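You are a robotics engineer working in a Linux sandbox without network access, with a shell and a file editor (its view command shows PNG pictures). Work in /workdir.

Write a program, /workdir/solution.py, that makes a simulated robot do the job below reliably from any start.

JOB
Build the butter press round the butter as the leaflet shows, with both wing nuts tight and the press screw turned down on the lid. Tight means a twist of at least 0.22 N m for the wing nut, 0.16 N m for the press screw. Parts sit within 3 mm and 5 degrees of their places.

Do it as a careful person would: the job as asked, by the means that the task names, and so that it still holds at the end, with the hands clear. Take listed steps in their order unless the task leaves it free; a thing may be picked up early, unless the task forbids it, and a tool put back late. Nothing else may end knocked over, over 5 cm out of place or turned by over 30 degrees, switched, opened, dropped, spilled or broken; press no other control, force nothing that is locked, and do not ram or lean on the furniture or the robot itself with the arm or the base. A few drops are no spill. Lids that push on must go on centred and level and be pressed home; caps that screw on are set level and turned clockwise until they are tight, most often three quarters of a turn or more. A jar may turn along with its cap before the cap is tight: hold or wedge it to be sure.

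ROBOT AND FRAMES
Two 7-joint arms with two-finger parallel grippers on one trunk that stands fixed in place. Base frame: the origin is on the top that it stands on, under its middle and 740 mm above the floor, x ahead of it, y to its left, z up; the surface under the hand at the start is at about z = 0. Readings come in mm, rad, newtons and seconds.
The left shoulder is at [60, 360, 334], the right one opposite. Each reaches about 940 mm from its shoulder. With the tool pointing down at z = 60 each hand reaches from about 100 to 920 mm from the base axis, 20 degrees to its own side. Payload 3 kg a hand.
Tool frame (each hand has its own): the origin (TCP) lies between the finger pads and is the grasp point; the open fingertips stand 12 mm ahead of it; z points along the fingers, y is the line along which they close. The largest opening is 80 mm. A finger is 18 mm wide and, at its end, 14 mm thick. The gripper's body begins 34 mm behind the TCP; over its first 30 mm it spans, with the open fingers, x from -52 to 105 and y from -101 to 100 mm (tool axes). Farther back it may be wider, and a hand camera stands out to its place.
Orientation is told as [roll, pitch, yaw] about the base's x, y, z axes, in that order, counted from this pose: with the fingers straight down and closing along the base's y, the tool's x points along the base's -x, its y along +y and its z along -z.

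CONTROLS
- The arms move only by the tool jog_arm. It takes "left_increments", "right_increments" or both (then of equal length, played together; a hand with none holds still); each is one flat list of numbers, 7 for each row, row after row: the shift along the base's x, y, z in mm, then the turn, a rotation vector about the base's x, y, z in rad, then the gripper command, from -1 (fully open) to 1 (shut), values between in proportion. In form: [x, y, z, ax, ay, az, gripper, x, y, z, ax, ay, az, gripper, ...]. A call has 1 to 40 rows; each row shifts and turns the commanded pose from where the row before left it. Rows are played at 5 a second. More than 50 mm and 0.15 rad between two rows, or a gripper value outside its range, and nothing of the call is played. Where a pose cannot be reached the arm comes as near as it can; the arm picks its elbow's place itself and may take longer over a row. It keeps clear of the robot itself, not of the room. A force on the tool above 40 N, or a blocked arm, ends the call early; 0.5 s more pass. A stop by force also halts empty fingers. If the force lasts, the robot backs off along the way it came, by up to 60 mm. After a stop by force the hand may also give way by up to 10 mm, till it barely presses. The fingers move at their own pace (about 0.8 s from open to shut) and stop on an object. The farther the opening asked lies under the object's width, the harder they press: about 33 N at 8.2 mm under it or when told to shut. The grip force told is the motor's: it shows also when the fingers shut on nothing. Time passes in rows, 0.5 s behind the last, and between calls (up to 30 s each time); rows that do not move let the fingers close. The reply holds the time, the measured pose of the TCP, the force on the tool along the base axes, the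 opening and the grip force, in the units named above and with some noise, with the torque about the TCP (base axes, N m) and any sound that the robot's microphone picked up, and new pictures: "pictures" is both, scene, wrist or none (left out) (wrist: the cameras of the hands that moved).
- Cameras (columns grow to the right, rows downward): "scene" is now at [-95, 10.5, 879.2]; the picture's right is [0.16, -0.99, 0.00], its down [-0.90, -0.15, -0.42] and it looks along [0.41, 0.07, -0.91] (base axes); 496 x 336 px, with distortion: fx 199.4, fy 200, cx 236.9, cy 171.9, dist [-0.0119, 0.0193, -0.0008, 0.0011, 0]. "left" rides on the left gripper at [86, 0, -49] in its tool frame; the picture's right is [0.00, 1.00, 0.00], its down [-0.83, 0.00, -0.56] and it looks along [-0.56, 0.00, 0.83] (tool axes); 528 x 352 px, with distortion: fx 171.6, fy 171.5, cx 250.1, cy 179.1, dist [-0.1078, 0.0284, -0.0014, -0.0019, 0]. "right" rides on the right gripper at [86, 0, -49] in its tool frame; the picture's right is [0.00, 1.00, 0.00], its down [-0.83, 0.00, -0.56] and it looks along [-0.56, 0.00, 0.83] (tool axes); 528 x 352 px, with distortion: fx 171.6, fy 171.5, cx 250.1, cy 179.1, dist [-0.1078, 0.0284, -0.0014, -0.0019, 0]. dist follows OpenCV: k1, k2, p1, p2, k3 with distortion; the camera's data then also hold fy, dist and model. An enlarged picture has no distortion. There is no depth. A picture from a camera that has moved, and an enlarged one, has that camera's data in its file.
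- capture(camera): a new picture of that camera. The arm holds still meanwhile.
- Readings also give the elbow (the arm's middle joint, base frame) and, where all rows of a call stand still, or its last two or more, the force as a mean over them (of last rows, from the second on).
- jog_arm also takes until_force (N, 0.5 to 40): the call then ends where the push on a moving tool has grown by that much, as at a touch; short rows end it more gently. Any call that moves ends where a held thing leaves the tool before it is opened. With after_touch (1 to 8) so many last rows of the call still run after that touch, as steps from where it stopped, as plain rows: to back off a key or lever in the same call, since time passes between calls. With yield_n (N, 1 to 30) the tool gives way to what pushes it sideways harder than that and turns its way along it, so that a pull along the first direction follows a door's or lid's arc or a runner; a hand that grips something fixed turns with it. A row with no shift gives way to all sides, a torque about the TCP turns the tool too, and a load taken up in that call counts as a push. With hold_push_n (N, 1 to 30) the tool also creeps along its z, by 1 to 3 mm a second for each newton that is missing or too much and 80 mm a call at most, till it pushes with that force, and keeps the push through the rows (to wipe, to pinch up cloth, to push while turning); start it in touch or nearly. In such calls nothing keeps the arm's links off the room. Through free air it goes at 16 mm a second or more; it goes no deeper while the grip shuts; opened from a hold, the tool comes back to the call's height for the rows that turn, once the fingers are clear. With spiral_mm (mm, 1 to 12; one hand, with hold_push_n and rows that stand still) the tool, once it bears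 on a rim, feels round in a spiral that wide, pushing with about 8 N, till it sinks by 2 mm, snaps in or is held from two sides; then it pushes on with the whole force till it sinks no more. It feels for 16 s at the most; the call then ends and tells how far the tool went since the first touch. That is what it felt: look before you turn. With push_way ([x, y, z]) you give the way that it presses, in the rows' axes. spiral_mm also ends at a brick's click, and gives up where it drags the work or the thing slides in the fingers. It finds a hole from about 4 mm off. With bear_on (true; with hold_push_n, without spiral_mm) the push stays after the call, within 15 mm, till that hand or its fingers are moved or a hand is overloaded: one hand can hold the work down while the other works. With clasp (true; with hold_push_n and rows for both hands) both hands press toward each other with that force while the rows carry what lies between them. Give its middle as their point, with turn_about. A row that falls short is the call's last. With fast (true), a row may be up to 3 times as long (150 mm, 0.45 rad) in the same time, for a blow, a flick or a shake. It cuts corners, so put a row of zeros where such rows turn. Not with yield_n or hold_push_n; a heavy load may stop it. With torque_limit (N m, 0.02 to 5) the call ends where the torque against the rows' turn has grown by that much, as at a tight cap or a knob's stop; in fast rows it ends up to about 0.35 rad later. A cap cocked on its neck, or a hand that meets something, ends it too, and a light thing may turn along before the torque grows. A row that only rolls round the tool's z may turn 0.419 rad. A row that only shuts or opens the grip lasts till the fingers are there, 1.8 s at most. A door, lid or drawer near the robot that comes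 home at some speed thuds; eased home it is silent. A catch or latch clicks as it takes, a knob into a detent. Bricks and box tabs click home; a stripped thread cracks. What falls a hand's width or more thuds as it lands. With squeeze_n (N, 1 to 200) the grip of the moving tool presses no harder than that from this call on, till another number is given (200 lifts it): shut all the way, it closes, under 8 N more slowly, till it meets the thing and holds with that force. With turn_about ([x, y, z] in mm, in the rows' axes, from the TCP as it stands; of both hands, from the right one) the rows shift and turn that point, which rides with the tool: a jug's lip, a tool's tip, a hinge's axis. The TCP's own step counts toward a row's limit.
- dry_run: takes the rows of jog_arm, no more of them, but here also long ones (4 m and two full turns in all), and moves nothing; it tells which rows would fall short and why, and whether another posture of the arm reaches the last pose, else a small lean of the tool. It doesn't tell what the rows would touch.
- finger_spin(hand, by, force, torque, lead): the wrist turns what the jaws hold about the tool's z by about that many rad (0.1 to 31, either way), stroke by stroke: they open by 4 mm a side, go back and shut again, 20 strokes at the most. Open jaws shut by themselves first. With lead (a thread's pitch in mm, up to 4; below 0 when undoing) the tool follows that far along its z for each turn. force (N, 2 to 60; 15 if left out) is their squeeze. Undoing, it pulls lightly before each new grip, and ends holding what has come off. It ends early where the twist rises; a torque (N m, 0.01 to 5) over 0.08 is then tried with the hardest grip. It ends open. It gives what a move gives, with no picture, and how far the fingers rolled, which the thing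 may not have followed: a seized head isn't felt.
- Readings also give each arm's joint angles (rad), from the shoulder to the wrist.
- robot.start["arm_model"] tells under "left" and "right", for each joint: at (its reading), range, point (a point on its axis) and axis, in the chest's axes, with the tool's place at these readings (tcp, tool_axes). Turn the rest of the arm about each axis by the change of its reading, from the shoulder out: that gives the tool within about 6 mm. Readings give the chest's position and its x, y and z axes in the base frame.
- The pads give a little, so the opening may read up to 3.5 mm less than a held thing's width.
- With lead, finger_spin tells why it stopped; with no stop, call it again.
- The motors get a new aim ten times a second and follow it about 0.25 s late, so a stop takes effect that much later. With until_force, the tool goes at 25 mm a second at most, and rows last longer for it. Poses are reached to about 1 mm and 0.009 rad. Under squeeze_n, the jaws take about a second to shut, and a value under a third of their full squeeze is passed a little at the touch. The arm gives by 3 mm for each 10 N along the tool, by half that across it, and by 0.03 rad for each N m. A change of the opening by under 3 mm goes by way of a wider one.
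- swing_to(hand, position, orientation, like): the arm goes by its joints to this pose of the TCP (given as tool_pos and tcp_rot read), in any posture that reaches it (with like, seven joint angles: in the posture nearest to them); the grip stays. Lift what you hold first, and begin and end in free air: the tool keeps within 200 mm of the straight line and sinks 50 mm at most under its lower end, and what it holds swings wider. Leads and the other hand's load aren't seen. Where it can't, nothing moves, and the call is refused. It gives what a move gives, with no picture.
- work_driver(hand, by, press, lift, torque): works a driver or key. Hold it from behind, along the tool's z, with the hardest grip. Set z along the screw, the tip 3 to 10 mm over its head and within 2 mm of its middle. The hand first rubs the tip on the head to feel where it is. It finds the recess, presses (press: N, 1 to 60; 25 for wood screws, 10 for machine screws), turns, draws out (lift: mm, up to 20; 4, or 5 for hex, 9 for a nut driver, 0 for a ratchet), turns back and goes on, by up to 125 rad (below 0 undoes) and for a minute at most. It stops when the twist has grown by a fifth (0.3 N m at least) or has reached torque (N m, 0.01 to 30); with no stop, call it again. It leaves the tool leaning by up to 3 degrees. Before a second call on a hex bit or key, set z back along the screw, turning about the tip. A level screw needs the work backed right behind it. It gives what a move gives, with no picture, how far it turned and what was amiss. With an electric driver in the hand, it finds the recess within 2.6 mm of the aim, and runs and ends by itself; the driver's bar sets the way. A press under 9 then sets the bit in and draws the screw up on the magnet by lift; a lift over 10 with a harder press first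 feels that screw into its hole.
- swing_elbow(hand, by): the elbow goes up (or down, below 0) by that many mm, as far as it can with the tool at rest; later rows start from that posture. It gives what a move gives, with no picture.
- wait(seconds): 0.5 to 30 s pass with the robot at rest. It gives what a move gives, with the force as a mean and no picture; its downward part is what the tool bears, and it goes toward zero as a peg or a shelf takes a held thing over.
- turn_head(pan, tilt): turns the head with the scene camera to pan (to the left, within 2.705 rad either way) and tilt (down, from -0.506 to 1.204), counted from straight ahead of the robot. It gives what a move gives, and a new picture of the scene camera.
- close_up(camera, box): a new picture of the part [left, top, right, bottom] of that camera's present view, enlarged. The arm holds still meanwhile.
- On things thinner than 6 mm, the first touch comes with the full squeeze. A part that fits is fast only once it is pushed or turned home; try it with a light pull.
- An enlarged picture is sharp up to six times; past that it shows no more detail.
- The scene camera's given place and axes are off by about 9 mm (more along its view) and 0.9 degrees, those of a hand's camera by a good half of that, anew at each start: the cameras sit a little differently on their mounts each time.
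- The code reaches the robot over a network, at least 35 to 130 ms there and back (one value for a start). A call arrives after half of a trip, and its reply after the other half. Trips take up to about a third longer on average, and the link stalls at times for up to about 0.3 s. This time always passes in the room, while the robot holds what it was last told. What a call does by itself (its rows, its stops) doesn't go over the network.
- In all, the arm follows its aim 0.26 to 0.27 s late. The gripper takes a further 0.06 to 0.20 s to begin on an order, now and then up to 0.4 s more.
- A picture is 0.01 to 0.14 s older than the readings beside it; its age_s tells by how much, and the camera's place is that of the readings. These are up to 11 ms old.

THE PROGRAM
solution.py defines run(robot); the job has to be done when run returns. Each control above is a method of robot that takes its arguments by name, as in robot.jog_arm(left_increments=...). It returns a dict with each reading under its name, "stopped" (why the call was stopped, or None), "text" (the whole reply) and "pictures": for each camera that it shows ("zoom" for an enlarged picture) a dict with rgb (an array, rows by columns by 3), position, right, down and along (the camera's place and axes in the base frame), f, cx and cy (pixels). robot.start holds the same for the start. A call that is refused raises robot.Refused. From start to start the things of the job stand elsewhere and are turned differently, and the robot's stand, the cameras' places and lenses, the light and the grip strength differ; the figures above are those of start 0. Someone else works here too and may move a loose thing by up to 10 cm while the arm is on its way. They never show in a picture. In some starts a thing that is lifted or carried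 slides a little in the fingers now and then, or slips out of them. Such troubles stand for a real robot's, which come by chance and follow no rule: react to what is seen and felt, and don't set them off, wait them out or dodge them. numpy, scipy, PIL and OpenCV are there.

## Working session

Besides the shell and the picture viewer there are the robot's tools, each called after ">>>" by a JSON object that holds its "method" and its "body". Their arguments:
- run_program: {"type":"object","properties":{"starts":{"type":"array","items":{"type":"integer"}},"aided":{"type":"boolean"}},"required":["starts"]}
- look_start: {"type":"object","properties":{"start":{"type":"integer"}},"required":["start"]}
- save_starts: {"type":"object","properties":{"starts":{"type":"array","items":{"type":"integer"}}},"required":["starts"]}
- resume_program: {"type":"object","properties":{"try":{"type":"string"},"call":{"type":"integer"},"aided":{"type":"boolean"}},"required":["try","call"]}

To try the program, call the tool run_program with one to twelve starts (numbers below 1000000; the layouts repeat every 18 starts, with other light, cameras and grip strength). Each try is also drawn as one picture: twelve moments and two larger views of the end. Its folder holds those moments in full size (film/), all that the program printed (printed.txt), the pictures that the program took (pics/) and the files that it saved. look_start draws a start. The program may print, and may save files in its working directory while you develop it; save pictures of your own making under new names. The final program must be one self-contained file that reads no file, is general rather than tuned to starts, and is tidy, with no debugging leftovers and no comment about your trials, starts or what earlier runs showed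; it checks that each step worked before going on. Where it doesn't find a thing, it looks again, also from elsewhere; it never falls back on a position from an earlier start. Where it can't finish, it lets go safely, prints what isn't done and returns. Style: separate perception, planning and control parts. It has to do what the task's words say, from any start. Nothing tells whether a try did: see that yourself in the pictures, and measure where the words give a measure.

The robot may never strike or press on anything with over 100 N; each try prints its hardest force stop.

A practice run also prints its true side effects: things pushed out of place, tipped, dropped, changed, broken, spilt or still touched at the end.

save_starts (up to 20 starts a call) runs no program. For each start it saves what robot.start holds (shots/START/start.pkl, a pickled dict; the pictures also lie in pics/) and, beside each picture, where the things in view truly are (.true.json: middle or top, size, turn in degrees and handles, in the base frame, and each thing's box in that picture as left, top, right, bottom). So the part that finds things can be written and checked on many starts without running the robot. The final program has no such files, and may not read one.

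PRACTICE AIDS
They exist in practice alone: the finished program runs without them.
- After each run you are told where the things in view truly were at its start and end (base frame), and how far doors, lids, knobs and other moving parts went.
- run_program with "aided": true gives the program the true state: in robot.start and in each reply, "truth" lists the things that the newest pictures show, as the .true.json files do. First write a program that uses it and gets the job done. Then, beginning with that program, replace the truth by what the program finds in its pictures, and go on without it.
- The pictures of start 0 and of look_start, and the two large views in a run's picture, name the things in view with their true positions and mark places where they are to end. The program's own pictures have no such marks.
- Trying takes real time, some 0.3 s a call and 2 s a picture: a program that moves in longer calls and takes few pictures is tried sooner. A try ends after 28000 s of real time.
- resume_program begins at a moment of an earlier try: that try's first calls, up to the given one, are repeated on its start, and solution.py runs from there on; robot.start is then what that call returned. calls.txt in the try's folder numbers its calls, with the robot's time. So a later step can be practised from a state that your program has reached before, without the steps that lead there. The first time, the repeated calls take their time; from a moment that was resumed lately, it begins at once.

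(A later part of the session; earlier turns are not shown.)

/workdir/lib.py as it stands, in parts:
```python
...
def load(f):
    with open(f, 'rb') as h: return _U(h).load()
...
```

```bash
cd /workdir && cat src/e_control.py src/f_job.py
```

```text
# ======================================================================================
# Control
# ======================================================================================

class Trouble(Exception):
    """A step did not go as planned; it may be tried again."""


class Dropped(Trouble):
    """The held part left the fingers."""


class Hand:
    """One arm with its gripper and its camera. aim is the pose that it was last sent to."""

    def __init__(self, robot, side):
        self.robot, self.side, self.sign = robot, side, 1 if side == "left" else -1
        self.arm = Arm(robot.start["arm_model"][side], np.array(robot.start["chest position"]))
        self.read(robot.start)
        self.aim, self.opening = self.pose, 80.0
        self.mount = Thing("camera mount", None)
        self.lens = robot.start["pictures"][side]
        self.camera = inverse(self.pose) @ View(self.lens, self.mount).stated
        self.front = shift(480, self.sign * 300, 400) @ DOWN
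        self.rest = shift(-60, self.sign * 880, 420) @ turn(z=self.sign * 1.8) @ DOWN

    def read(self, reply):
        self.pose = shift(*reply[f"{self.side}_tool_pos"])
        self.pose[:3, :3] = Rotation.from_euler("xyz", reply[f"{self.side}_tcp_rot"]).as_matrix() @ DOWN[:3, :3]
        self.joints = np.array(reply[f"{self.side}_joint angles"])
        self.width = reply[f"{self.side}_grip_width"]
        self.force = np.array(reply[f"{self.side}_force"])
        self.torque = np.array(reply[f"{self.side}_ft_torque"])

    def here(self):
        return Route([self.aim], self.joints)

    def increments(self, poses):
        rows = [[*difference(a, b), 1 - self.opening / 40] for a, b in zip([self.aim] + poses, poses)]
        return {f"{self.side}_increments": np.ravel(rows).tolist()}

    def can_follow(self, route):
        """Asks the robot whether it could go this way."""
        poses = route.poses[::-int(np.ceil(len(route.poses) / 40))][::-1]
        try:
            text = self.robot.dry_run(**self.increments(poses))["text"]
        except self.robot.Refused:
            return True     # too long to be asked in one piece; each move is still checked as it ends
        note('dry', text[:200] if "every row" not in text else 'ok')  # DEBUG
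        return "every row is in reach" in text

    def play(self, poses, **options):
        """Goes through the poses, one a row. Tells why the move was stopped, or None."""
        for first in range(0, len(poses), 40):
            batch = poses[first:first + 40]
            reply = self.robot.jog_arm(**self.increments(batch), **options)
            self.read(reply)
            self.aim = self.pose if reply["stopped"] else batch[-1]
            self.reply = reply  # DEBUG
            if reply["stopped"]:
                "row's line" in reply["stopped"] or note('stop', reply["stopped"], self.pose[:3, 3], self.force, self.torque)  # DEBUG
                if "left the tool" in reply["stopped"]:
                    raise Dropped("the part slipped out of the fingers")
                return reply["stopped"]
        return None

    def travel(self, poses):
        """A move through free air, which must arrive. Where the hand has given way before, its aim is set right."""
        if self.play(poses + poses[-1:]):
            raise Trouble("the hand met something on its way")
        for _ in range(3):
            error = difference(self.aim, self.pose)
            if norm(error[:3]) < 2.2 and norm(error[3:]) < 0.02:
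                return
            note('off', error, self.joints)  # DEBUG
            self.aim = self.pose
            if norm(error[:3]) > 12 or self.play(path(self.aim, poses[-1]) + poses[-1:]):
                break
        raise Trouble("the arm fell short")

    def go(self, pose):
        self.travel(path(self.aim, pose))

    def go_by(self, *waypoints):
        """Goes through waypoints, bending round the shoulder and turning the way that the wrist can."""
        self.travel(self.arm.through(self.here(), waypoints).poses[1:] or [self.aim])

    def try_swing(self, pose):
        angles = Rotation.from_matrix((pose @ DOWN)[:3, :3]).as_euler("xyz")
        try:
            reply = self.robot.swing_to(hand=self.side, position=pose[:3, 3].tolist(), orientation=angles.tolist(),
                                        like=self.arm.posture(pose).joints.tolist())
        except self.robot.Refused:
            note('refused', self.side, self.pose[:3, 3], pose[:3, 3])  # DEBUG
            return False
        self.read(reply)
        self.aim = self.pose if reply["stopped"] else pose
        if np.abs(self.joints - self.arm.posture(pose).joints).max() > .3: note('swing', self.side, difference(self.pose, pose), self.joints - self.arm.posture(pose).joints)  # DEBUG
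        if reply["stopped"]:
            note('swing stopped', reply["stopped"], self.pose[:3, 3], self.joints)  # DEBUG
            raise Trouble("the hand met something on its way")
        return True

    def swing(self, pose):
        """Takes the empty hand to a pose high up, with the arm in its usual posture; tells whether it could."""
        if self.pose[2, 3] < READY_HEIGHT - 10:
            self.go_by(self.arm.over(self.aim, max(self.aim[2, 3], 210)), self.arm.ready(self.aim))
        for stop in self.arm.round_shoulder(self.aim, pose):
            self.try_swing(stop)
        return self.try_swing(pose) or self.try_swing(self.front) and self.try_swing(pose)

    def retire(self):
        """Takes the hand out of the other one's way."""
        if norm(self.pose[:3, 3] - self.rest[:3, 3]) > 20:
            self.swing(self.rest)

    def touch(self, pose, force, row=4.0):
        """Goes slowly and straight toward a pose; tells whether it met something on the way."""
        start, way = self.aim, difference(self.aim, pose)
        stopped = self.play(path(start, pose, row=(row, 0.05), eased=False), until_force=force)
        if stopped and "on the row's line" in stopped:
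            on_line = advance(start, way * (difference(start, self.pose)[:3] @ way[:3]) / (way[:3] @ way[:3]))
            self.aim = on_line if norm(difference(on_line, self.pose)[:3]) < 1.6 else self.pose
        return bool(stopped)

    def rise(self, height):
        """Goes gently straight up."""
        self.travel(path(self.aim, raised(self.aim, height), row=(8, 0.1)))

    def set_opening(self, opening, **options):
        self.opening = float(np.clip(opening, 0, 80))
        self.play([self.aim], **options)

    def look(self, points):
        """An undistorted close-up that shows the points as large as can be."""
        local = apply(inverse(self.pose @ self.camera), points)
        rays = (local[:, :2] / local[:, 2:].clip(min=1)).clip(-1.6, 1.6)
        square = (rays ** 2).sum(1, keepdims=True).clip(max=2.5)
        k1, k2 = self.lens["dist"][:2]
        pixels = rays * (1 + k1 * square + k2 * square ** 2) * self.lens["f"] + [self.lens["cx"], self.lens["cy"]]
        whole = np.array(self.lens["rgb"].shape[1::-1], float)
        low, high = pixels.min(0).clip(0, whole), pixels.max(0).clip(0, whole)
        size = whole * np.clip(((high - low) / whole).max(), 1 / 6, 1)
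        corner = ((low + high - size) / 2).clip(0, whole - size)
        reply = self.robot.close_up(camera=self.side, box=np.r_[corner, corner + size].round().astype(int).tolist())
        fingers = Thing("fingers", visible_hand(self.width), self.pose)
        return View(reply["pictures"]["zoom"], self.mount, [fingers])


# ======================================================================================
# The job
# ======================================================================================

ATTEMPTS = 3
MOUNT_PLAY = np.array([5, 5, 10, 0.012, 0.012, 0.012])      # how far a camera may sit from its stated pose
IN_HAND = np.array([4, 0.6, 4, 0.01, 0.1, 0.01])            # and a part from where it was gripped, in tool axes
PRESS_PLAY = np.array([3, 3, 0.3, 0.002, 0.002, 0.03])
SEARCH = [(0, 0), (0, 0), (1.2, 0), (-1.2, 0), (0, 1.2), (0, -1.2), (1.3, 1.3), (-1.3, -1.3), (1.3, -1.3), (-1.3, 1.3),
          (2.4, 0), (-2.4, 0)]


class Job:
    """Keeps track of the things on the table and works through the leaflet."""

    def __init__(self, robot):
        self.hands = self.left, self.right = Hand(robot, "left"), Hand(robot, "right")
        self.press = None       # the board with all that is built on it
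        self.things = []        # all else on the table
        self.carried = None     # the plan whose part is in a hand
        self.open_seats = {name: list(step.seats) for name, step in STEPS.items()}

    @property
    def scene(self):
        return [self.press, TRUNK] + self.things

    def others(self, part):
        return [thing for thing in self.scene if thing is not part]

    def parts(self, step):
        parts = [thing for thing in self.things if thing.name == step.name]
        if not parts:
            raise Trouble(f"the {step.name} was not found")
        return parts

    def goals(self, step):
        return step.goals(self.press, self.open_seats[step.name])

    def take_turn(self, hand):
        for other in self.hands:
            if other is not hand:
                other.retire()

    # ---- Looking over the table ----

    def overview(self, hand, x, y):
        """A view from high above a point of the table."""
        self.take_turn(hand)
        hand.swing(camera_over(np.array([x + 64, y, 0]), 440, 0, 0.596, hand.camera))
        hand.set_opening(80)
        return hand.look([(x + a, y + b, 0) for a in span(240) for b in span(340)])

    def calibrate(self):
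        """Finds the board, and from views round it how the two cameras really sit."""
        views = []
        for hand in self.hands:
            hand.go(hand.front)
        for hand in self.hands:
            views.append(self.overview(hand, 336, 60))
            self.press = self.press or detect([PlanView(views[-1])], "board", [], least=0.3)
            if not self.press:
                raise Trouble("the board was not found")
            middle = apply(self.press.pose, [0, 0, 40])
            for yaw, pitch in (-1.4, 0.45), (0.3, 0.05):
                hand.go(camera_over(middle, 300, hand.sign * yaw, pitch, hand.camera))
                views.append(hand.look(apply(self.press.pose, self.press.shape.corners())))
        loose = {self.press: ON_TABLE, self.left.mount: MOUNT_PLAY, self.right.mount: MOUNT_PLAY}
        fit(views, [self.press], loose, [self.press], 12)
        scores = [agreement([view], self.press, []) for view in views]
        note('calibrated', scores, [difference(shift(), hand.mount.pose) for hand in self.hands], self.press)  # DEBUG
        if min(scores) < 0.5:
            raise Trouble("the views of the board do not agree")

    def find_press(self, plan):
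        if settle([plan.view], self.press, self.scene) < 0.5:
            board = detect([plan], "board", [], least=0.25)
            if not board:
                raise Trouble("the press was not found")
            turns = round(wrap(heading(self.press.pose) - heading(board.pose)) / np.pi)
            self.press.pose = board.pose @ turn(z=turns * np.pi)
            note('press moved', settle([plan.view], self.press, []), self.press)  # DEBUG

    def survey(self):
        """Lists anew all that stands on the table."""
        plans = [PlanView(self.overview(*place)) for place in
                 ((self.right, 336, 60), (self.right, 336, -240), (self.left, 336, 360))]
        self.find_press(plans[0])
        found = [self.press] + [leaflet for plan in plans for leaflet in plan.leaflets()]
        found += [thing for thing in self.things if thing.kind and still_there(plans, thing, self.scene)]
        for name in list(KINDS)[1:]:
            for _ in range(len(self.open_seats.get(name, [name])) - sum(thing.name == name for thing in found)):
                thing = detect(plans, name, found)
                note('found' if not self.things else 'refound', name, thing)  # DEBUG
                found += [thing] if thing else []
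        butter = [thing for thing in found if thing.name == "butter" and not self.things]
        found += [Thing("dish", DISH, thing.pose) for thing in butter] + [thing for thing in self.things if thing.name == "dish"]
        self.things = found[1:] + [box for plan in plans for box in plan.clutter(found + [ARM_FEET])]

    # ---- Taking and carrying ----

    def get_ready(self, plans):
        """The first plan that the robot finds within its reach, with the hand swung to its beginning."""
        refused = []
        for plan in plans:
            posture = plan.hand, plan.part, plan.grasp[:3, :3].round(2).tolist()
            if posture not in refused:
                self.take_turn(plan.hand)
                if plan.hand.swing(plan.route.poses[0]) and plan.hand.can_follow(plan.route):
                    note('plan', plan.part.name, plan.hand.side, 'fit' if plan.step else 'slide' if plan.grip.slides else 'carry', plan.cost, plan.grasp[:3, 3], lean(plan.grasp), plan.route.room, plan.goal[:2, 3])  # DEBUG
                    return plan
                refused.append(posture)
                note('  no', plan.part.name, plan.hand.side, plan.cost, plan.grasp[:3, 3], lean(plan.grasp), plan.route.room)  # DEBUG
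                if len(refused) > 5:
                    break
        return None

    def look_closely(self, hand, part, reach=5):
        view = hand.look(apply(part.pose, part.shape.corners() * [1.3, 1.3, 1] + [(x, y, 0) for x in span(12) for y in span(12) for _ in "ab"]))
        before = part.pose
        score = settle([view], part, self.scene, reach)
        note('close look', score, difference(before, part.pose)[:2], part, view)  # DEBUG
        if score < 0.45 or abs(wrap(heading(part.pose) - heading(before))) > 0.5:
            part.pose = before
            raise Trouble(f"the {part.name} is not where it was")

    def approach(self, plan):
        """Brings the open fingers to just above the part, after a close look at it."""
        hand = plan.hand
        hand.opening = plan.grip.opening
        hand.go_by(*hand.arm.way_down(plan.part.pose @ plan.grasp, plan.grip.depth)[:2])
        self.look_closely(hand, plan.part)
        hand.go_by(raised(plan.part.pose @ plan.grasp, plan.grip.depth))

    def pick(self, plan):
        """Takes the part and lifts it."""
        hand, part, grip = plan.hand, plan.part, plan.grip
        self.approach(plan)
        if hand.touch(part.pose @ plan.grasp, 5):
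            raise Trouble(f"the fingers met something beside the {part.name}")
        hand.set_opening(0, squeeze_n=grip.squeeze)
        note('gripped', hand.width, difference(hand.pose, part.pose @ plan.grasp)[:3])  # DEBUG
        if not -4.5 < hand.width - grip.width < 2.5:
            raise Trouble(f"the fingers did not get the {part.name}")
        plan.held, plan.origin = inverse(hand.pose) @ part.pose, part.pose
        plan.held[1, 3] = inverse(plan.grasp)[1, 3]
        self.carried = plan
        hand.rise(grip.depth)

    def carry(self, plan, goal, height):
        """Takes the held part to so high above a pose."""
        hand, end = plan.hand, raised(goal @ inverse(plan.held), height)
        route, waypoints = hand.arm.transit(hand.here(), end, plan.loads(plan.held), Obstacles(self.others(plan.part)))
        if not route:
            raise Trouble(f"there is no free way for the {plan.part.name}")
        hand.travel(route.poses[1:])

    def release(self, plan, opening=None):
        hand = plan.hand
        plan.part.pose, self.carried = hand.pose @ plan.held, None
        hand.set_opening(opening or plan.grip.width + RELEASE_GAP)
        hand.rise(plan.grip.depth)
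        hand.go_by(hand.arm.outward(raised(hand.aim, 40)))

    def set_down(self, plan, goal, height):
        self.carry(plan, goal, height)
        plan.hand.touch(raised(goal @ inverse(plan.held), -8), 4, row=2.5)
        note('set down', difference(goal, plan.hand.pose @ plan.held))  # DEBUG
        self.release(plan)
        plan.part.pose = goal

    def slide(self, plan):
        hand = plan.hand
        self.approach(plan)
        start, *way = plan.slide()
        if not hand.touch(raised(start, -4), 4, row=1.5) or hand.aim[2, 3] > start[2, 3] + 3:
            raise Trouble(f"the fingertips did not meet the {plan.part.name}")
        press = hand.aim[2, 3] - start[2, 3] - 1.6
        hand.play([raised(pose, press) for pose in [start] * 2 + way])
        note('slid', difference(way[-1], hand.pose), hand.force)  # DEBUG
        plan.part.pose = plan.goal
        hand.rise(plan.grip.depth)
        hand.go_by(hand.arm.outward(raised(hand.aim, 50)))

    def move_aside(self, step, later=()):
        """Moves one of the step's parts to where it is easier to take; tells whether there was a way."""
        plans = (plan_detours(step, part, self.goals(step), self.hands, self.scene, later) for part in self.parts(step))
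        plan = self.get_ready(itertools.chain.from_iterable(plans))
        if not plan:
            return False
        if plan.grip.slides:
            self.slide(plan)
        else:
            self.pick(plan)
            self.set_down(plan, plan.goal, plan.hover)
        self.look_closely(plan.hand, plan.part, reach=10)
        return True

    def clear_crossbar(self):
        """Takes the crossbar from behind the board while it can be had, if the mould will be in the hand's way."""
        step, later = STEPS["crossbar"], [Thing("mould", MOULD, self.press.pose)]
        for _ in range(4):
            if next(plan_fittings(step, self.parts(step), self.goals(step), self.hands, self.scene + later, EASY), None):
                return
            if not (self.move_aside(step, later) or self.move_aside(step)):
                return

    # ---- Fitting ----

    def sight(self, plan, seat):
        """Measures the held part and the press in one picture."""
        hand, part = plan.hand, plan.part
        part.pose = hand.pose @ plan.held
        corners = 1.2 * part.shape.corners()
        view = hand.look(np.vstack([apply(part.pose, corners), apply(self.press.pose @ seat, corners),
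                                    apply(self.press.pose, [(x, y, TOP) for x in span(80) for y in span(45)])]))
        before = self.press.pose
        fit([view], [self.press], {self.press: PRESS_PLAY}, self.scene)
        play = IN_HAND + [0, 0, 0, 0, 0, 0.2 * (part.name in ("lid", "nut"))]
        fit([view], [part], {part: play}, self.scene, pivot=inverse(plan.held))
        scores = agreement([view], self.press, self.scene), agreement([view], part, self.scene)
        note('sight', scores, difference(before, self.press.pose), difference(plan.held, inverse(hand.pose) @ part.pose), view, part, self.press)  # DEBUG
        self.press.pose = shift(*self.press.pose[:2, 3]) @ turn(z=heading(self.press.pose))
        plan.held = inverse(hand.pose) @ part.pose
        if scores[0] < 0.4:
            raise Trouble("the press is not where it was")

    def push_home(self, step, hand, home):
        """Lowers the held part from above its seat; tells whether it got there."""
        hand.go(raised(home, step.entry + 5))
        if step.entry > step.lead_in and hand.touch(raised(home, step.lead_in + 3), 4):
            return False
        if not hand.touch(raised(home, step.lead_in - 5), step.push, row=1.5):
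            hand.touch(raised(home, -6), step.push, row=3)
        gap = hand.pose[2, 3] - home[2, 3]
        if step.thread + 1.2 < gap < step.lead_in - 1:
            hand.touch(raised(home, -6), 1.5 * step.push, row=1.5)
        note('insert', gap, difference(home, hand.pose), hand.force, hand.torque)  # DEBUG
        return hand.pose[2, 3] - home[2, 3] < step.thread + 1.8

    def insert(self, plan, seat):
        """Tries the part on its seat, and if it catches, a little beside it."""
        hand, step = plan.hand, plan.step
        for offset in SEARCH:
            self.sight(plan, seat)
            home = self.press.pose @ shift(*offset) @ seat @ inverse(plan.held)
            if self.push_home(step, hand, home):
                return
            hand.travel(path(hand.aim, raised(home, plan.hover), row=(8, 0.1)))
        raise Trouble(f"the {step.name} does not go in")

    def tighten(self, plan):
        pass

    def verify(self, plan, seat):
        hand, part = plan.hand, plan.part
        view = hand.look(apply(self.press.pose, self.press.shape.corners()))
        fit([view], [self.press], {self.press: PRESS_PLAY}, self.scene)
        part.pose = self.press.pose @ seat
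        fit([view], [part], {part: np.array([3, 3, 3, 0.05, 0.05, 0.05])}, self.scene)
        note('verify', agreement([view], part, self.scene), difference(seat, inverse(self.press.pose) @ part.pose), view, part, self.press)  # DEBUG
        self.press.pose = shift(*self.press.pose[:2, 3]) @ turn(z=heading(self.press.pose))

    def choose(self, step):
        """A plan for the next part of a step; where there is no fair one, the part is moved aside first."""
        for dearest in FAIR, FAIR, FAIR, DESPERATE:
            plan = self.get_ready(plan_fittings(step, self.parts(step), self.goals(step), self.hands, self.scene, dearest))
            if plan:
                return plan
            if dearest == FAIR and not self.move_aside(step):
                break
        plan = self.get_ready(plan_fittings(step, self.parts(step), self.goals(step), self.hands, self.scene, DESPERATE))
        if not plan:
            raise Trouble(f"no hand can bring the {step.name} to its place")
        return plan

    def fit_part(self, step):
        plan = self.choose(step)
        seat = inverse(self.press.pose) @ plan.goal
        self.pick(plan)
        self.carry(plan, plan.goal, plan.hover)
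        self.insert(plan, seat)
        if step.thread:
            self.tighten(plan)
        self.release(plan, 56 if step.name == "nut" else None)
        self.verify(plan, seat)
        self.things.remove(plan.part)
        self.press.shape = self.press.shape.joined(plan.part.shape, seat)
        seats = self.open_seats[step.name]
        del seats[int(np.argmin([norm((other - seat)[:3, 3]) for other in seats]))]

    # ---- Working through the leaflet ----

    def back_off(self):
        """After trouble: puts a held part back where it came from, and takes the hands up."""
        plan, self.carried = self.carried, None
        for hand in self.hands:
            if plan and plan.hand is hand and hand.width > plan.grip.width - 5:
                hand.rise(max(plan.goal[2, 3] + plan.hover - (hand.aim @ plan.held)[2, 3], 10))
                self.set_down(plan, plan.origin, plan.grip.depth)
            elif hand.pose[2, 3] < READY_HEIGHT - 10:
                if hand.opening < hand.width:
                    hand.set_opening(hand.width + RELEASE_GAP)
                hand.rise(40)

    def persist(self, action, *arguments):
        """Tries an action, and after trouble again with a fresh look over the table."""
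        for attempt in range(ATTEMPTS):
            try:
                if attempt and self.press:
                    self.survey()
                return action(*arguments)
            except Trouble as trouble:
                print(f"Trouble: {trouble}.")
                note('TROUBLE', str(trouble))  # DEBUG
                self.back_off()
        raise Trouble("it was tried too often")

    def work(self):
        if not self.press:
            self.persist(self.calibrate)
            self.survey()
        for step in STEPS.values():
            if step.name == "butter" and self.open_seats["butter"]:
                self.persist(self.clear_crossbar)
            while self.open_seats[step.name]:
                checkpoint(self)  # DEBUG
                self.persist(self.fit_part, step)


def run(robot):
    Job(robot).work()
```

```bash
cd /workdir && cat build.py dev.py lg ed.py allplan x3.py; cat vv.py; cat scenes.py
```

```text
import glob,sys,re
def text(files): return ''.join(open(f).read() for f in files)
src=text(sorted(glob.glob('/workdir/src/[a-y]_*.py')))
dev=open('/workdir/dev.py').read()
open('/workdir/lib.py','w').write(src+dev+'\ndef note(*a): pass\n')
if len(sys.argv)>1:
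    if sys.argv[1]=='final': out=''.join(l for l in src.splitlines(True) if not l.rstrip().endswith('# DEBUG'))
    else:
        out=src+dev
        if len(sys.argv)>2 and sys.argv[2]!='-': out=out.replace('RESUME = None','RESUME = %r'%('/workdir/runs/'+sys.argv[2]))
        out+=text(sys.argv[3:])
    open('/workdir/solution.py','w').write(out)


import pickle, time, traceback, os, copy
RESUME = None
_log, _views, _state = [], [], dict(calls=0, clock=0, truth=None, job=None)
NAMES={'press board':'board','pattern plate':'plate','butter block':'butter','long mould side':'side','short mould end':'end','brass clamp':'clamp','pressing lid':'lid','crossbar':'crossbar','wing nut':'nut','press screw':'screw','grooved block':'rack','holding block':'block'}
def _fmt(a):
    if isinstance(a, Thing):
        s = f"<{a.name} {_fmt(a.pose[:3,3])} {np.degrees(heading(a.pose)):.1f}"
        c = [t for t in _state['truth'] or [] if NAMES.get(t['name']) == a.name]
        if c:
            t = min(c, key=lambda t: norm(np.array(t['centre']) - a.centre()))
            s += f" err {_fmt(a.centre() - t['centre'])} {(np.degrees(heading(a.pose)) - t['yaw'] + 90) % 180 - 90:.1f} t{t['tilt']}"
        return s + ">"
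    if isinstance(a, View): return f"v{a.number}"
    if isinstance(a, np.ndarray) and a.shape == (6,): return _fmt(a[:3]) + '(' + ' '.join('%.0f' % (1000 * v) for v in a[3:]) + ')'
    if isinstance(a, (list, tuple, np.ndarray)): return '[' + ' '.join(_fmt(v) for v in a) + ']'
    if isinstance(a, (float, np.floating)): return ('%.2f' if abs(a) < 3 else '%.1f') % a
    return str(a)
def note(*a):
    _out.write(f"{_state['calls']:4d} {_state['clock']:6.1f} " + ' '.join(_fmt(x) for x in a) + '\n'); _out.flush()
    for v in a:
        if isinstance(v, View) and _state['job'] and _state['job'].press:
            _views.append((a[0], v.number, [copy.copy(t) for t in _state['job'].scene], [copy.copy(t) for t in a if isinstance(t, Thing)], v.mount.pose.copy()))
_shots = {}
_look = Hand.look
def _logged_look(self, points):
    v = _look(self, points); v.number = _state['calls']
    _shots[v.number] = dict(pic=_state['pic'], hand=self.side, pose=self.pose, width=self.width, mount=self.mount.pose, truth=_state['truth'])
    return v
Hand.look = _logged_look
class Proxy:
    def __init__(s, robot): s._r, s.start, s.Refused = robot, robot.start, robot.Refused
    def __getattr__(s, name):
        if name.startswith('_'): raise AttributeError(name)
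        def call(**k):
            _state['calls'] += 1
            r = getattr(s._r, name)(**k)
            _state['clock'] = r.get('clock', _state['clock'])
            for line in r.get('text', '').splitlines():
                if any(w in line.lower() for w in ('sound', 'heard', 'thud', 'click', 'crack', 'slid', 'gave way')): note('TEXT', name, line[:250])
            if r.get('pictures'):
                _state['pic'] = list(r['pictures'].values())[0]
                if r.get('truth'): _state['truth'] = r['truth']
            return r
        return call
def checkpoint(job):
    robots = [h.robot for h in job.hands]
    for h in job.hands: h.robot = None; h.arm.descents = {}; h.reply = None
    _dump((job, _state['calls']), f"state{_state['calls']}.pkl")
    for h, r in zip(job.hands, robots): h.robot = r
    note('CHECKPOINT')
_CLASSES = {c.__name__: c for c in (Job, Hand, Arm, Thing, Shape, Kind, Route, Plan, Grip, Step)}
class _P(pickle.Pickler):
    def persistent_id(s, o): return o.__name__ if isinstance(o, type) and _CLASSES.get(o.__name__) is o else None
    def reducer_override(s, o):
        if _CLASSES.get(type(o).__name__) is type(o): return object.__new__, (type(o),), o.__dict__
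        return NotImplemented
class _U(pickle.Unpickler):
    def persistent_load(s, n): return _CLASSES[n]
def _dump(o, f):
    with open(f, 'wb') as h: _P(h).dump(o)
def load(f):
    with open(f, 'rb') as h: return _U(h).load()
def run(robot):
    global _out
    _out = open('log.txt', 'w'); robot = Proxy(robot); t0 = time.time()
    if RESUME:
        job, _state['calls'] = load(RESUME)
        for h in job.hands: h.robot = robot
        for n, seats in job.open_seats.items(): seats[:] = [min(STEPS[n].seats, key=lambda x: norm((x - o)[:3, 3])) for o in seats]
        for t in job.things:
            if t.kind: t.kind = KINDS[t.name]; t.shape = t.kind.shape
    else: job = Job(robot)
    _state['job'] = job
    try: job.work()
    except Exception as e:
        note('FAILED', traceback.format_exc()); print('FAILED', repr(e))
    note('END', time.time() - t0, time.process_time())
    _dump((_shots, _views), 'views.pkl')
#!/bin/bash
# lg RUN [from-call] [to-call] [width]
d=$(ls -d /workdir/runs/$1 /workdir/runs/$1* 2>/dev/null | head -1)
grep -v -E ' (detect|found) ' $d/log.txt | awk -v a=${2:-0} -v b=${3:-99999} '($1+0>=a && $1+0<=b) || /^[A-Za-z<]/' | grep -v -E "dry ok|^  File|^    +[~^a-z]|CHECKPOINT|Traceback" | cut -c1-${4:-230}
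def sub(f,a,b):
    f='/workdir/src/'+f if '.' in f and f[1]=='_' else f
    s=open(f).read(); assert s.count(a)==1,(f,a[:60],s.count(a)); open(f,'w').write(s.replace(a,b))
def between(f,a,b,new):
    f='/workdir/src/'+f
    s=open(f).read(); assert s.count(a)==1,(f,a,s.count(a)); i=s.index(a); j=s.index(b,i+1) if b else len(s)
    open(f,'w').write(s[:i]+new+s[j:])
#!/bin/bash
cd /workdir; python build.py; export OMP_NUM_THREADS=1
a=("$@"); [ $# = 0 ] && a=($(seq 0 17)); h=$(( (${#a[@]}+1)/2 ))
(timeout 570 python t2.py ${a[@]:0:$h} > tmp/o1.txt 2>&1 & timeout 570 python t2.py ${a[@]:$h} > tmp/o2.txt 2>&1; wait); cat tmp/o1.txt tmp/o2.txt | sed 's/\. / /g; s/\.\]/]/g; s/\[ /[/g; s/ tilt0.00//; s/ off0//; s/ n[0-9]* / /; s/ w[0-9]* / /' | awk '/^start/{printf "\n%s:",$2;next}{printf " |%s",$0}' | sed 's/  */ /g'

def _t(self, plan):
    hand, step, held = plan.hand, plan.step, plan.held
    axis = (hand.aim @ held)[:3, 3]
    if step.name == 'screw':
        for k in range(4):
            r = hand.robot.finger_spin(hand=hand.side, by=12, force=30, torque=step.torque, lead=4)
            hand.read(r); hand.aim = hand.pose
            note('spin', hand.pose[:3,3]-[*axis[:2],0], hand.force, hand.torque, hand.width, r['stopped'], r['text'][:900])
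            if r['stopped']: break
        hand.opening = hand.width
        hand.set_opening(0); hand.play([hand.aim]*4); note('regrip', hand.force, hand.torque, hand.width)
        for k in range(3):
            stopped = hand.play(stroke(hand.aim, axis, -.3, 0.2, row=.03), torque_limit=step.torque)
            t=hand.torque; hand.play([hand.aim]*4); note('test', bool(stopped), hand_heading(hand.pose), t, hand.force, hand.torque)
            if stopped: break
        return
    low = (plan.goal @ plan.grasp)[2, 3] + 1.2
    for count in range(20):
        start = hand.aim
        stopped = hand.play(stroke(start, axis, -np.pi, 0.6, row=.3 if count < 8 and lean(start) < .02 else 0.1), torque_limit=step.torque)
        t=hand.torque; hand.play([hand.aim]*4)
        note('turn', count, (hand.pose@held)[:3,3]-[*axis[:2],0], wrap(hand_heading(hand.pose)-hand_heading(start)), t[2], hand.force, hand.torque[2], hand.width, bool(stopped))
        if stopped:
            for k in range(2):
                stopped = hand.play(stroke(hand.aim, axis, -.1, 0, row=.02), torque_limit=.1)
                t=hand.torque; hand.play([hand.aim]*4); note('test', bool(stopped), wrap(hand_heading(hand.pose)-hand_heading(start)), t[2], hand.force, hand.torque, hand.width)
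                if hand.torque[2] > .4: break
            break
        hand.set_opening(54)
        hand.travel(stroke(hand.aim, axis, np.pi, hand.aim[2,3]-low, row=0.4 if lean(start) < .02 else .13))
        hand.set_opening(0)
Job.tighten=_t
from dv import *
import sys,glob
def views_of(run):
    d=sorted(glob.glob(f'/workdir/runs/{run}*'))[0]; return load(d+'/views.pkl')
def mk(shots,n,mount=None):
    s=shots[n]; m=Thing('m',None,s['mount'] if mount is None else mount)
    return View(s['pic'],m,[Thing('f',visible_hand(s['width']),s['pose'])])
if __name__=='__main__':
    shots,views=views_of(sys.argv[1]); ims=[]
    for a in sys.argv[2:]:
        n=int(a.rstrip('r')); rec=[v for v in views if v[1]==n]
        v=mk(shots,n,rec[-1][4] if rec else None)
        if a.endswith('r') or not rec: ims.append(cv2.resize(np.ascontiguousarray(((shots[n]['pic']['rgb'][...,::-1]/255.)**.7*255).astype(np.uint8)),None,fx=1.5,fy=1.5,interpolation=cv2.INTER_CUBIC)); continue
        scene=rec[-1][2]; th=[t for t in scene if any(np.allclose(t.pose,x.pose) for x in rec[-1][3])]
        v.image=(v.image/255)**.7*255
        ims.append(draw(v,th,scene,1.5))
    mont(ims,'tmp/a.png',2 if len(ims)>1 else 1)
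from t3 import *
def scene_of(s):
    T=truth_scene(s); th=truth_things(T); N=lambda n:[t for t in th if t.name==n]
    for t in th:
        if t.name=='side': pass
    a,b=N('side'); mid=(a.pose[:3,3]+b.pose[:3,3])/2
    if not N('rack'): th.append(Thing('rack',KINDS['rack'].shape,shift(*mid[:2])@turn(z=heading(a.pose)),KINDS['rack']))
    e=min(N('end'),key=lambda t:t.pose[1,3])
    if not N('block'): th.append(Thing('block',KINDS['block'].shape,shift(*e.pose[:2,3])@turn(z=heading(e.pose)),KINDS['block']))
    th.append(Thing('dish',DISH,N('butter')[0].pose))
    L=[t for t in T if t['name']=='leaflet'] or [dict(centre=[638,70],yaw=-90)]
    th.append(Thing('leaflet',Shape().solid((0,60),span(212),(0,300)),shift(*L[0]['centre'][:2])@turn(z=np.radians(L[0]['yaw']+90))@shift(-99.5)@turn(y=LEAFLET_LEAN)))
    old=pickle.load(open('/workdir/tmp/scene3.pkl','rb'))[0]
    th+=[t for t in old if not t.kind and t.name!='dish' and t.pose[1,3]<-430 and not(t.pose[0,3]<140 and t.pose[1,3]>-440)]
    th.sort(key=lambda t:t.name!='board')
    return th+[TRUNK]
class H:
    def __init__(s,side,st):
        s.side=side; s.arm=Arm(st['arm_model'][side],np.array(st['chest position'])); s.sign=1 if side=='left' else -1

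def hands_of(s):
    st=pickle.load(open(f'/workdir/shots/{s}/start.pkl','rb')); return [H(h,st) for h in('left','right')]
```

View /workdir/start0/pics/000_scene.png

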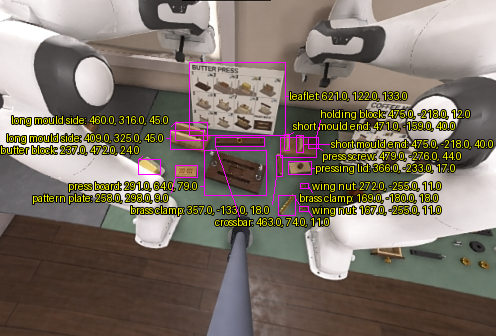

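```bash
cd /workdir && ls tmp/src_old runs | head -80; grep -n -i -B2 -A22 "rake" tmp/src_old/*.py | head -150; cat t2.py
```

```text
runs:
002_start0
003_start0
004_start0
005_start0
006_start1
006_start12
006_start13
006_start16
006_start17
006_start2
006_start3
006_start4
006_start5
006_start6
006_start7
006_start8
007_start0
008_start8
009_start8
010_start5
011_start5
012_start5
013_start5
014_start5
015_start1
015_start12
016_start1
017_start1
017_start2
017_start4
018_start1
018_start10
018_start11
018_start15
018_start9
019_start15
020_start15
021_start15
022_start15
023_start1
023_start15
023_start16
023_start3
023_start7
024_start15
024_start16
024_start3
024_start7
025_start100
025_start101
025_start102
025_start103
025_start104
025_start105
025_start106
025_start107
025_start108
025_start109
025_start110
025_start111

tmp/src_old:
a_geometry.py
b_kit.py
c_perception.py
d_planning.py
e_control.py
f_job.py
tmp/src_old/d_planning.py-368-
tmp/src_old/d_planning.py-369-
tmp/src_old/d_planning.py:370:def plan_rake(bar, scene):
tmp/src_old/d_planning.py-371-    """Where open fingers dip in behind a bar that lies too near something, and where they draw it to."""
tmp/src_old/d_planning.py-372-    step, others = STEPS[bar.name], Obstacles([thing for thing in scene if thing is not bar])
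tmp/src_old/d_planning.py-373-    frame = bar.pose @ turn(z=np.pi / 2 * np.sign(bar.pose[0, 1]))      # its x points away from the robot
tmp/src_old/d_planning.py-374-    upright = min(step.grasps(), key=lambda pair: pair[0])[1]
tmp/src_old/d_planning.py-375-    pulls = [(-distance * frame[:3, 0]) for distance in range(0, 100, 4)]
tmp/src_old/d_planning.py-376-    gaps = [min(others.clearance(HAND_BODY, shift(*pull) @ bar.pose @ upright),
tmp/src_old/d_planning.py-377-                others.clearance(bar.shape, shift(*pull) @ bar.pose) + 4, 14) for pull in pulls]
tmp/src_old/d_planning.py-378-    pull = pulls[int(np.argmax(gaps))]
tmp/src_old/d_planning.py-379-    if gaps[0] > 8 or not pull.any():
tmp/src_old/d_planning.py-380-        return None
tmp/src_old/d_planning.py:381:    rakes = []
tmp/src_old/d_planning.py-382-    for tilt, along in itertools.product((0, 0.1, 0.17, 0.25), (0, -20, 20)):
tmp/src_old/d_planning.py-383-        dip = frame @ shift(step.width / 2 + 14 + 4 * tilt, along, 22 + 9.5 * tilt) @ turn(y=-tilt) @ DOWN
tmp/src_old/d_planning.py-384-        end = shift(*(pull - 4 * frame[:3, 0])) @ dip
tmp/src_old/d_planning.py-385-        gap = min(others.clearance(hand_shape(70), pose) for pose in (dip, end))
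tmp/src_old/d_planning.py:386:        rakes.append((min(gap, 10) - 5 * tilt - abs(along) / 20, dip, end))
tmp/src_old/d_planning.py:387:    gap, dip, end = max(rakes, key=lambda rake: rake[0])
tmp/src_old/d_planning.py:388:    note('rake', gap, pull)  # DEBUG
tmp/src_old/d_planning.py-389-    return dip, end
--
tmp/src_old/f_job.py-131-        return held
tmp/src_old/f_job.py-132-
tmp/src_old/f_job.py:133:    def rake(self, bar):
tmp/src_old/f_job.py-134-        """Draws the crossbar away from the leaflet, where that leaves the hand no room to take it."""
tmp/src_old/f_job.py:135:        rake = plan_rake(bar, self.scene)
tmp/src_old/f_job.py:136:        if not rake:
tmp/src_old/f_job.py-137-            return
tmp/src_old/f_job.py-138-        hand = min(self.hands, key=lambda hand: hand.reluctance(bar.pose))
tmp/src_old/f_job.py-139-        self.take_turn(hand)
tmp/src_old/f_job.py:140:        if not hand.swing(hand.arm.ready(rake[0])):
tmp/src_old/f_job.py-141-            raise Trouble("the arm cannot swing to the crossbar")
tmp/src_old/f_job.py-142-        hand.opening = 70
tmp/src_old/f_job.py:143:        hand.go_by(*(shift(-40) @ pose for pose in hand.arm.way_down(rake[0], 25)[:2]))
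tmp/src_old/f_job.py-144-        self.look_closely(hand, bar)
tmp/src_old/f_job.py:145:        dip, end = plan_rake(bar, self.scene) or rake
tmp/src_old/f_job.py-146-        hand.go(raised(dip, 25))
tmp/src_old/f_job.py-147-        if hand.touch(dip, 4):
tmp/src_old/f_job.py-148-            raise Trouble("the fingers met something behind the crossbar")
tmp/src_old/f_job.py-149-        stopped = hand.touch(end, 6)
tmp/src_old/f_job.py:150:        note('raked', stopped, difference(dip, hand.pose))  # DEBUG
tmp/src_old/f_job.py-151-        bar.pose = shift(*(hand.aim - dip)[:3, 3] - 4 * unit((end - dip)[:3, 3])) @ bar.pose
tmp/src_old/f_job.py-152-        hand.go(shift(*3 * unit((dip - end)[:3, 3])) @ hand.aim)
tmp/src_old/f_job.py-153-        hand.go(raised(hand.aim, LOOK_HEIGHT))
tmp/src_old/f_job.py-154-        self.look_closely(hand, bar)
tmp/src_old/f_job.py-155-
tmp/src_old/f_job.py-156-    # ---- Fitting ----
tmp/src_old/f_job.py-157-
tmp/src_old/f_job.py-158-    def sight(self, step, plan, held, seat):
tmp/src_old/f_job.py-159-        """Measures the held part and the press in one picture; tells the part's pose in the tool's frame."""
tmp/src_old/f_job.py-160-        hand, part = plan.hand, plan.part
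tmp/src_old/f_job.py-161-        part.pose = hand.pose @ held
tmp/src_old/f_job.py-162-        corners = 1.2 * part.shape.corners()
tmp/src_old/f_job.py-163-        view = hand.look(np.vstack([apply(part.pose, corners), apply(self.press.pose @ seat, corners),
tmp/src_old/f_job.py-164-                                    apply(self.press.pose, [(x, y, TOP) for x in span(80) for y in span(45)])]))
tmp/src_old/f_job.py-165-        before = self.press.pose
tmp/src_old/f_job.py-166-        fit([view], [self.press], {self.press: PRESS_PLAY}, self.scene)
tmp/src_old/f_job.py-167-        play = IN_HAND + [0, 0, 0, 0, 0, 0.2 * (step.name in ("lid", "nut"))]
tmp/src_old/f_job.py-168-        fit([view], [part], {part: play}, self.scene, pivot=inverse(held))
tmp/src_old/f_job.py-169-        note('sight', agreement([view], self.press, self.scene), difference(before, self.press.pose), agreement([view], part, self.scene), difference(held, inverse(hand.pose) @ part.pose), view, part, self.press)  # DEBUG
tmp/src_old/f_job.py-170-        self.press.pose = shift(*self.press.pose[:2, 3]) @ turn(z=heading(self.press.pose))
tmp/src_old/f_job.py-171-        return inverse(hand.pose) @ part.pose
tmp/src_old/f_job.py-172-
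--
tmp/src_old/f_job.py-247-        for step in STEPS.values():
tmp/src_old/f_job.py-248-            if step.name == "butter" and self.open_seats["butter"]:
tmp/src_old/f_job.py:249:                self.rake(next(thing for thing in self.things if thing.name == "crossbar"))
tmp/src_old/f_job.py-250-            while self.open_seats[step.name]:
tmp/src_old/f_job.py-251-                checkpoint(self)  # DEBUG
tmp/src_old/f_job.py-252-                self.fit_part(step)
tmp/src_old/f_job.py-253-
tmp/src_old/f_job.py-254-
tmp/src_old/f_job.py-255-def run(robot):
tmp/src_old/f_job.py-256-    Job(robot).work()
from scenes import *
import sys
np.set_printoptions(precision=0,suppress=True,linewidth=200)
def show(tag,p,t0):
    print(f'  {tag} {p.part.name} {p.part.pose[:2,3]}->{p.goal[:2,3]} {p.hand.side[0]} c{p.cost:.1f} off{np.hypot(*p.grasp[:2,3]):.0f} tilt{lean(p.grasp):.2f} w{p.grip.width} room{p.route.room:.2f} n{len(p.route.poses)} {time.time()-t0:.0f}s',flush=True)
for s in map(int,sys.argv[1:]):
    scene=scene_of(s); hands=hands_of(s); B=scene[0]; print('start',s); T0=time.time()
    for n,step in STEPS.items():
        if n=='butter':
            bs=STEPS['crossbar']; bar=[t for t in scene if t.name=='crossbar'][0]; goals=bs.goals(B,bs.seats); later=[Thing('mould',MOULD,B.pose)]
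            for _ in range(3):
                t0=time.time()
                if next(plan_fittings(bs,[bar],goals,hands,scene+later,EASY),None): break
                p=next(plan_detours(bs,bar,goals,hands,scene,later),None) or (None if _ else next(plan_detours(bs,bar,goals,hands,scene),None))
                if not p: print('  NO PARK'); break
                show('slide' if p.grip.slides else 'CARRY',p,t0); bar.pose=p.goal
        seats=list(step.seats); tries=0
        while seats:
            t0=time.time(); parts=[t for t in scene if t.name==n]; goals=step.goals(B,seats)
            p=next(plan_fittings(step,parts,goals,hands,scene,FAIR),None)
            if not p and tries<3:
                tries+=1
                q=next((q for x in parts for q in plan_detours(step,x,goals,hands,scene)),None)
                if q: show('slide' if q.grip.slides else 'CARRY',q,t0); q.part.pose=q.goal; continue
            p=p or next(plan_fittings(step,parts,goals,hands,scene,DESPERATE),None)
            if not p: print('  NONE',n,[t.pose[:2,3] for t in parts],int(time.time()-t0)); part,goal=parts[0],goals[0]
            else:
                part,goal=p.part,p.goal
                if p.cost>7 or time.time()-t0>8: show('fit',p,t0)
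            scene.remove(part); B.shape=B.shape.joined(part.shape,inverse(B.pose)@goal)
            seats.pop(int(np.argmin([norm((B.pose@x-goal)[:3,3]) for x in seats])))
    print('  total',int(time.time()-T0))
```

```bash
cd /workdir && python - <<'E'
import json,glob
for s in range(18):
    T={}
    for f in glob.glob(f'shots/{s}/pics/*.true.json'):
        d=json.load(open(f))
        d=d if isinstance(d,list) else d.get('things',d)
        for t in d: T[(t['name'],round(t['centre'][0]),round(t['centre'][1]))]=t
    g=lambda n:' '.join(f"({t['centre'][0]:.0f},{t['centre'][1]:.0f},{t['yaw']:.0f})" for k,t in T.items() if k[0]==n)
    print(s,'B',g('press board'),'P',g('pattern plate'),'Bu',g('butter block'),'X',g('crossbar'),'L',g('leaflet'),'N',g('wing nut'),'C',g('brass clamp'),'lid',g('pressing lid'))
E
```

```text
0 B (291,64,-100) P (258,298,-82) Bu (237,472,-117) X (463,74,-81) L (621,122,-87) N (272,-255,-57) (167,-255,-70) C (357,-133,-82) (169,-180,-121) lid (366,-233,-74)
1 B (292,46,-82) P (327,257,-110) Bu (295,459,-84) X (496,72,-90) L (638,70,-90) N (148,-194,-110) (366,-328,-74) C (280,-141,-92) (234,-178,-98) lid (346,-229,-85)
2 B (278,52,-89) P (270,290,-98) Bu (241,462,-66) X (432,101,-68) L (638,70,-90) N (186,-235,-86) (328,-360,-83) C (345,-125,-82) (185,-158,-64) lid (353,-243,-97)
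3 B (322,84,-92) P (196,185,-91) Bu (276,466,-86) X (493,60,-91) L (629,13,-89) N (196,-260,-119) (249,-316,-79) C (179,-101,-78) (188,-186,-55) lid (329,-291,-104)
4 B (317,53,-104) P (203,275,-60) Bu (276,444,-110) X (469,56,-82) L (638,70,-90) N (229,-249,-112) (181,-220,-116) C (359,-124,-102) (209,-150,-75) lid (332,-251,-92)
5 B (309,49,-75) P (319,280,-92) Bu (275,438,-127) X (462,98,-83) L (633,65,-90) N (201,-203,-86) (215,-337,-104) C (259,-121,-84) (290,-185,-95) lid (325,-303,-76)
6 B (309,47,-103) P (275,315,-112) Bu (280,465,-99) X (462,57,-95) L (622,-7,-87) N (140,-168,-127) (390,-337,-93) C (273,-125,-95) (250,-164,-90) lid (343,-242,-84)
7 B (338,33,-90) P (157,219,-126) Bu (230,475,-98) X (475,35,-94) L (638,70,-90) N (145,-147,-95) (245,-358,-73) C (170,-48,-61) (223,-140,-93) lid (332,-206,-101)
8 B (328,73,-94) P (160,188,-97) Bu (320,437,-69) X (476,-2,-77) L (638,70,-90) N (144,-248,-66) (244,-320,-121) C (191,-117,-70) (330,-115,-101) lid (334,-201,-93)
9 B (328,64,-84) P (269,327,-116) Bu (255,477,-112) X (477,-3,-98) L (638,70,-90) N (217,-234,-103) (276,-277,-102) C (180,-98,-88) (341,-195,-83) lid (353,-286,-91)
10 B (315,60,-98) P (155,179,-78) Bu (289,459,-116) X (473,9,-96) L (638,70,-90) N (187,-265,-59) (234,-273,-104) C (354,-124,-109) (224,-131,-104) lid (336,-286,-98)
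11 B (312,38,-88) P (162,231,-111) Bu (245,459,-77) X (464,110,-92) L  N (211,-275,-102) (271,-340,-86) C (277,-131,-90) (313,-192,-90) lid (338,-288,-93)
12 B (271,67,-104) P (215,288,-128) Bu (239,474,-73) X (455,80,-101) L  N (157,-242,-96) (340,-354,-79) C (216,-133,-98) (183,-180,-95) lid (319,-257,-86)
13 B (342,79,-92) P (162,211,-105) Bu (275,442,-100) X (492,35,-97) L (638,70,-90) N (203,-238,-88) (260,-325,-115) C (194,-95,-93) (229,-165,-108) lid (340,-311,-109)
14 B (301,50,-71) P (179,279,-115) Bu (258,458,-112) X (470,-11,-87) L (619,70,-87) N (196,-140,-113) (167,-223,-54) C (298,-132,-99) (256,-190,-86) lid (326,-280,-90)
15 B (294,45,-88) P (193,299,-68) Bu (298,456,-96) X (457,143,-94) L (638,70,-90) N (150,-245,-105) (259,-333,-82) C (339,-139,-85) (228,-187,-102) lid (348,-255,-96)
16 B (283,49,-65) P (242,287,-100) Bu (243,478,-121) X (456,20,-89) L (617,126,-89) N (246,-256,-117) (156,-231,-114) C (263,-136,-91) (350,-188,-87) lid (357,-317,-114)
17 B (334,89,-90) P (194,291,-67) Bu (263,479,-113) X (442,110,-90) L (638,70,-90) N (188,-257,-116) (222,-329,-90) C (193,-40,-76) (184,-178,-121) lid (323,-275,-95)
```

```bash
cd /workdir && ./allplan
```

```text
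0: | slide plate [258 298]->[274 278] r c2.5 room0.88 4s | slide crossbar [463 74]->[447 14] l c5.9 room0.71 5s | fit butter [237 472]->[291 64] l c8.5 tilt0.45 room0.00 2s | fit clamp [169 -180]->[303 133] l c10.2 off35 tilt0.60 room0.69 0s | CARRY nut [167 -255]->[196 -204] r c3.5 tilt0.75 room0.13 12s | total 29
1: | slide crossbar [496 72]->[452 112] l c0.4 room0.82 6s | total 14
2: | fit plate [270 290]->[278 52] r c9.8 off10 tilt0.15 room0.60 2s | CARRY butter [241 462]->[278 27] l c7.7 tilt0.85 room0.07 3s | fit nut [186 -235]->[280 -56] l c7.6 room1.02 1s | CARRY nut [328 -360]->[388 -372] r c-0.4 tilt0.15 room0.15 12s | total 26
3: | slide crossbar [493 60]->[441 60] l c0.4 room0.86 12s | CARRY crossbar [441 60]->[148 108] r c4.3 room0.83 7s | CARRY nut [249 -316]->[268 -324] r c2.6 tilt0.60 room0.14 12s | total 38
4: | slide plate [203 275]->[279 275] l c3.4 off12 tilt0.60 room0.10 8s | CARRY crossbar [469 56]->[316 276] r c14.3 off45 tilt0.25 room0.78 8s | total 29
5: | slide crossbar [462 98]->[450 138] l c4.4 room0.80 6s | CARRY nut [215 -337]->[244 -300] r c5.8 tilt0.85 room0.14 10s | total 28
6: | fit plate [275 315]->[309 47] r c10.9 off10 tilt0.15 room0.26 3s | slide crossbar [462 57]->[430 37] l c0.6 room0.87 11s | CARRY crossbar [430 37]->[148 108] r c4.1 room0.83 7s | fit clamp [273 -125]->[325 116] l c10.9 off35 tilt0.60 room0.94 1s | total 30
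7: | slide plate [157 219]->[157 139] l c3.2 off12 tilt0.60 room0.12 5s | slide crossbar [475 35]->[451 35] l c1.2 room0.87 11s | CARRY crossbar [451 35]->[196 156] r c4.9 room0.94 7s | CARRY butter [230 475]->[338 8] l c3.6 tilt0.60 room0.07 7s | CARRY nut [245 -358]->[292 -348] r c4.3 tilt0.85 room0.25 10s | total 48
8: | CARRY crossbar [476 -2]->[148 84] r c13.5 off75 tilt0.25 room1.04 6s | CARRY nut [144 -248]->[148 -180] r c3.8 tilt0.85 room0.15 14s | total 27
9: | slide crossbar [477 -3]->[449 -3] r c1.8 room0.72 12s | CARRY crossbar [449 -3]->[148 84] r c4.7 room0.79 7s | total 29
10: | slide crossbar [473 9]->[449 9] l c0.3 room0.87 12s | CARRY crossbar [449 9]->[148 84] r c4.2 room0.79 7s | CARRY nut [187 -265]->[220 -228] r c3.4 tilt0.75 room0.14 13s | total 43
11: | fit plate [162 231]->[312 38] r c10.7 off20 tilt0.15 room0.21 1s | slide crossbar [464 110]->[448 110] l c-0.4 room0.82 14s | CARRY butter [245 459]->[313 13] l c5.9 off10 tilt0.85 room0.13 7s | fit nut [211 -275]->[308 146] l c8.7 room0.18 0s | fit nut [271 -340]->[316 -70] l c11.7 room0.50 0s | total 32
12: | slide plate [215 288]->[303 268] l c4.3 tilt0.75 room0.10 3s | CARRY butter [239 474]->[265 43] l c5.7 tilt0.75 room0.07 7s | fit nut [157 -242]->[245 -38] l c10.6 room0.87 0s | CARRY nut [340 -354]->[388 -372] r c-0.3 tilt0.15 room0.14 13s | total 31
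13: | slide crossbar [492 35]->[452 15] l c1.8 room0.88 11s | CARRY crossbar [452 15]->[172 60] l c4.9 room0.15 7s | total 25
14: | slide plate [179 279]->[299 279] l c4.5 off12 tilt0.75 room0.11 4s | slide crossbar [470 -11]->[430 109] r c1.3 room0.73 12s | slide crossbar [430 109]->[398 189] l c1.0 room0.57 7s | fit clamp [298 -132]->[324 -17] r c8.4 off35 tilt0.60 room0.16 0s | CARRY nut [167 -223]->[196 -204] r c3.3 tilt0.75 room0.20 13s | total 47
15: | slide plate [193 299]->[257 279] l c3.8 off12 tilt0.85 room0.10 4s | CARRY butter [298 456]->[293 70] l c4.9 off30 tilt0.30 room0.09 2s | CARRY nut [150 -245]->[148 -156] r c3.6 tilt0.75 room0.13 11s | CARRY nut [259 -333]->[268 -324] r c3.4 tilt0.75 room0.35 11s | total 34
16: | slide plate [242 287]->[258 247] r c6.4 room0.92 5s | slide crossbar [456 20]->[432 20] l c0.9 room0.79 11s | CARRY crossbar [432 20]->[172 -108] l c5.2 room0.84 8s | CARRY nut [156 -231]->[388 -276] r c4.6 tilt0.75 room0.13 14s | total 52
17: | slide plate [194 291]->[166 171] l c4.0 off12 tilt0.75 room0.12 5s | CARRY crossbar [442 110]->[244 -108] l c4.4 room0.78 6s | fit nut [188 -257]->[334 197] l c8.3 room0.13 0s | CARRY nut [222 -329]->[388 -396] r c4.7 tilt0.75 room0.15 11s | total 36
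```

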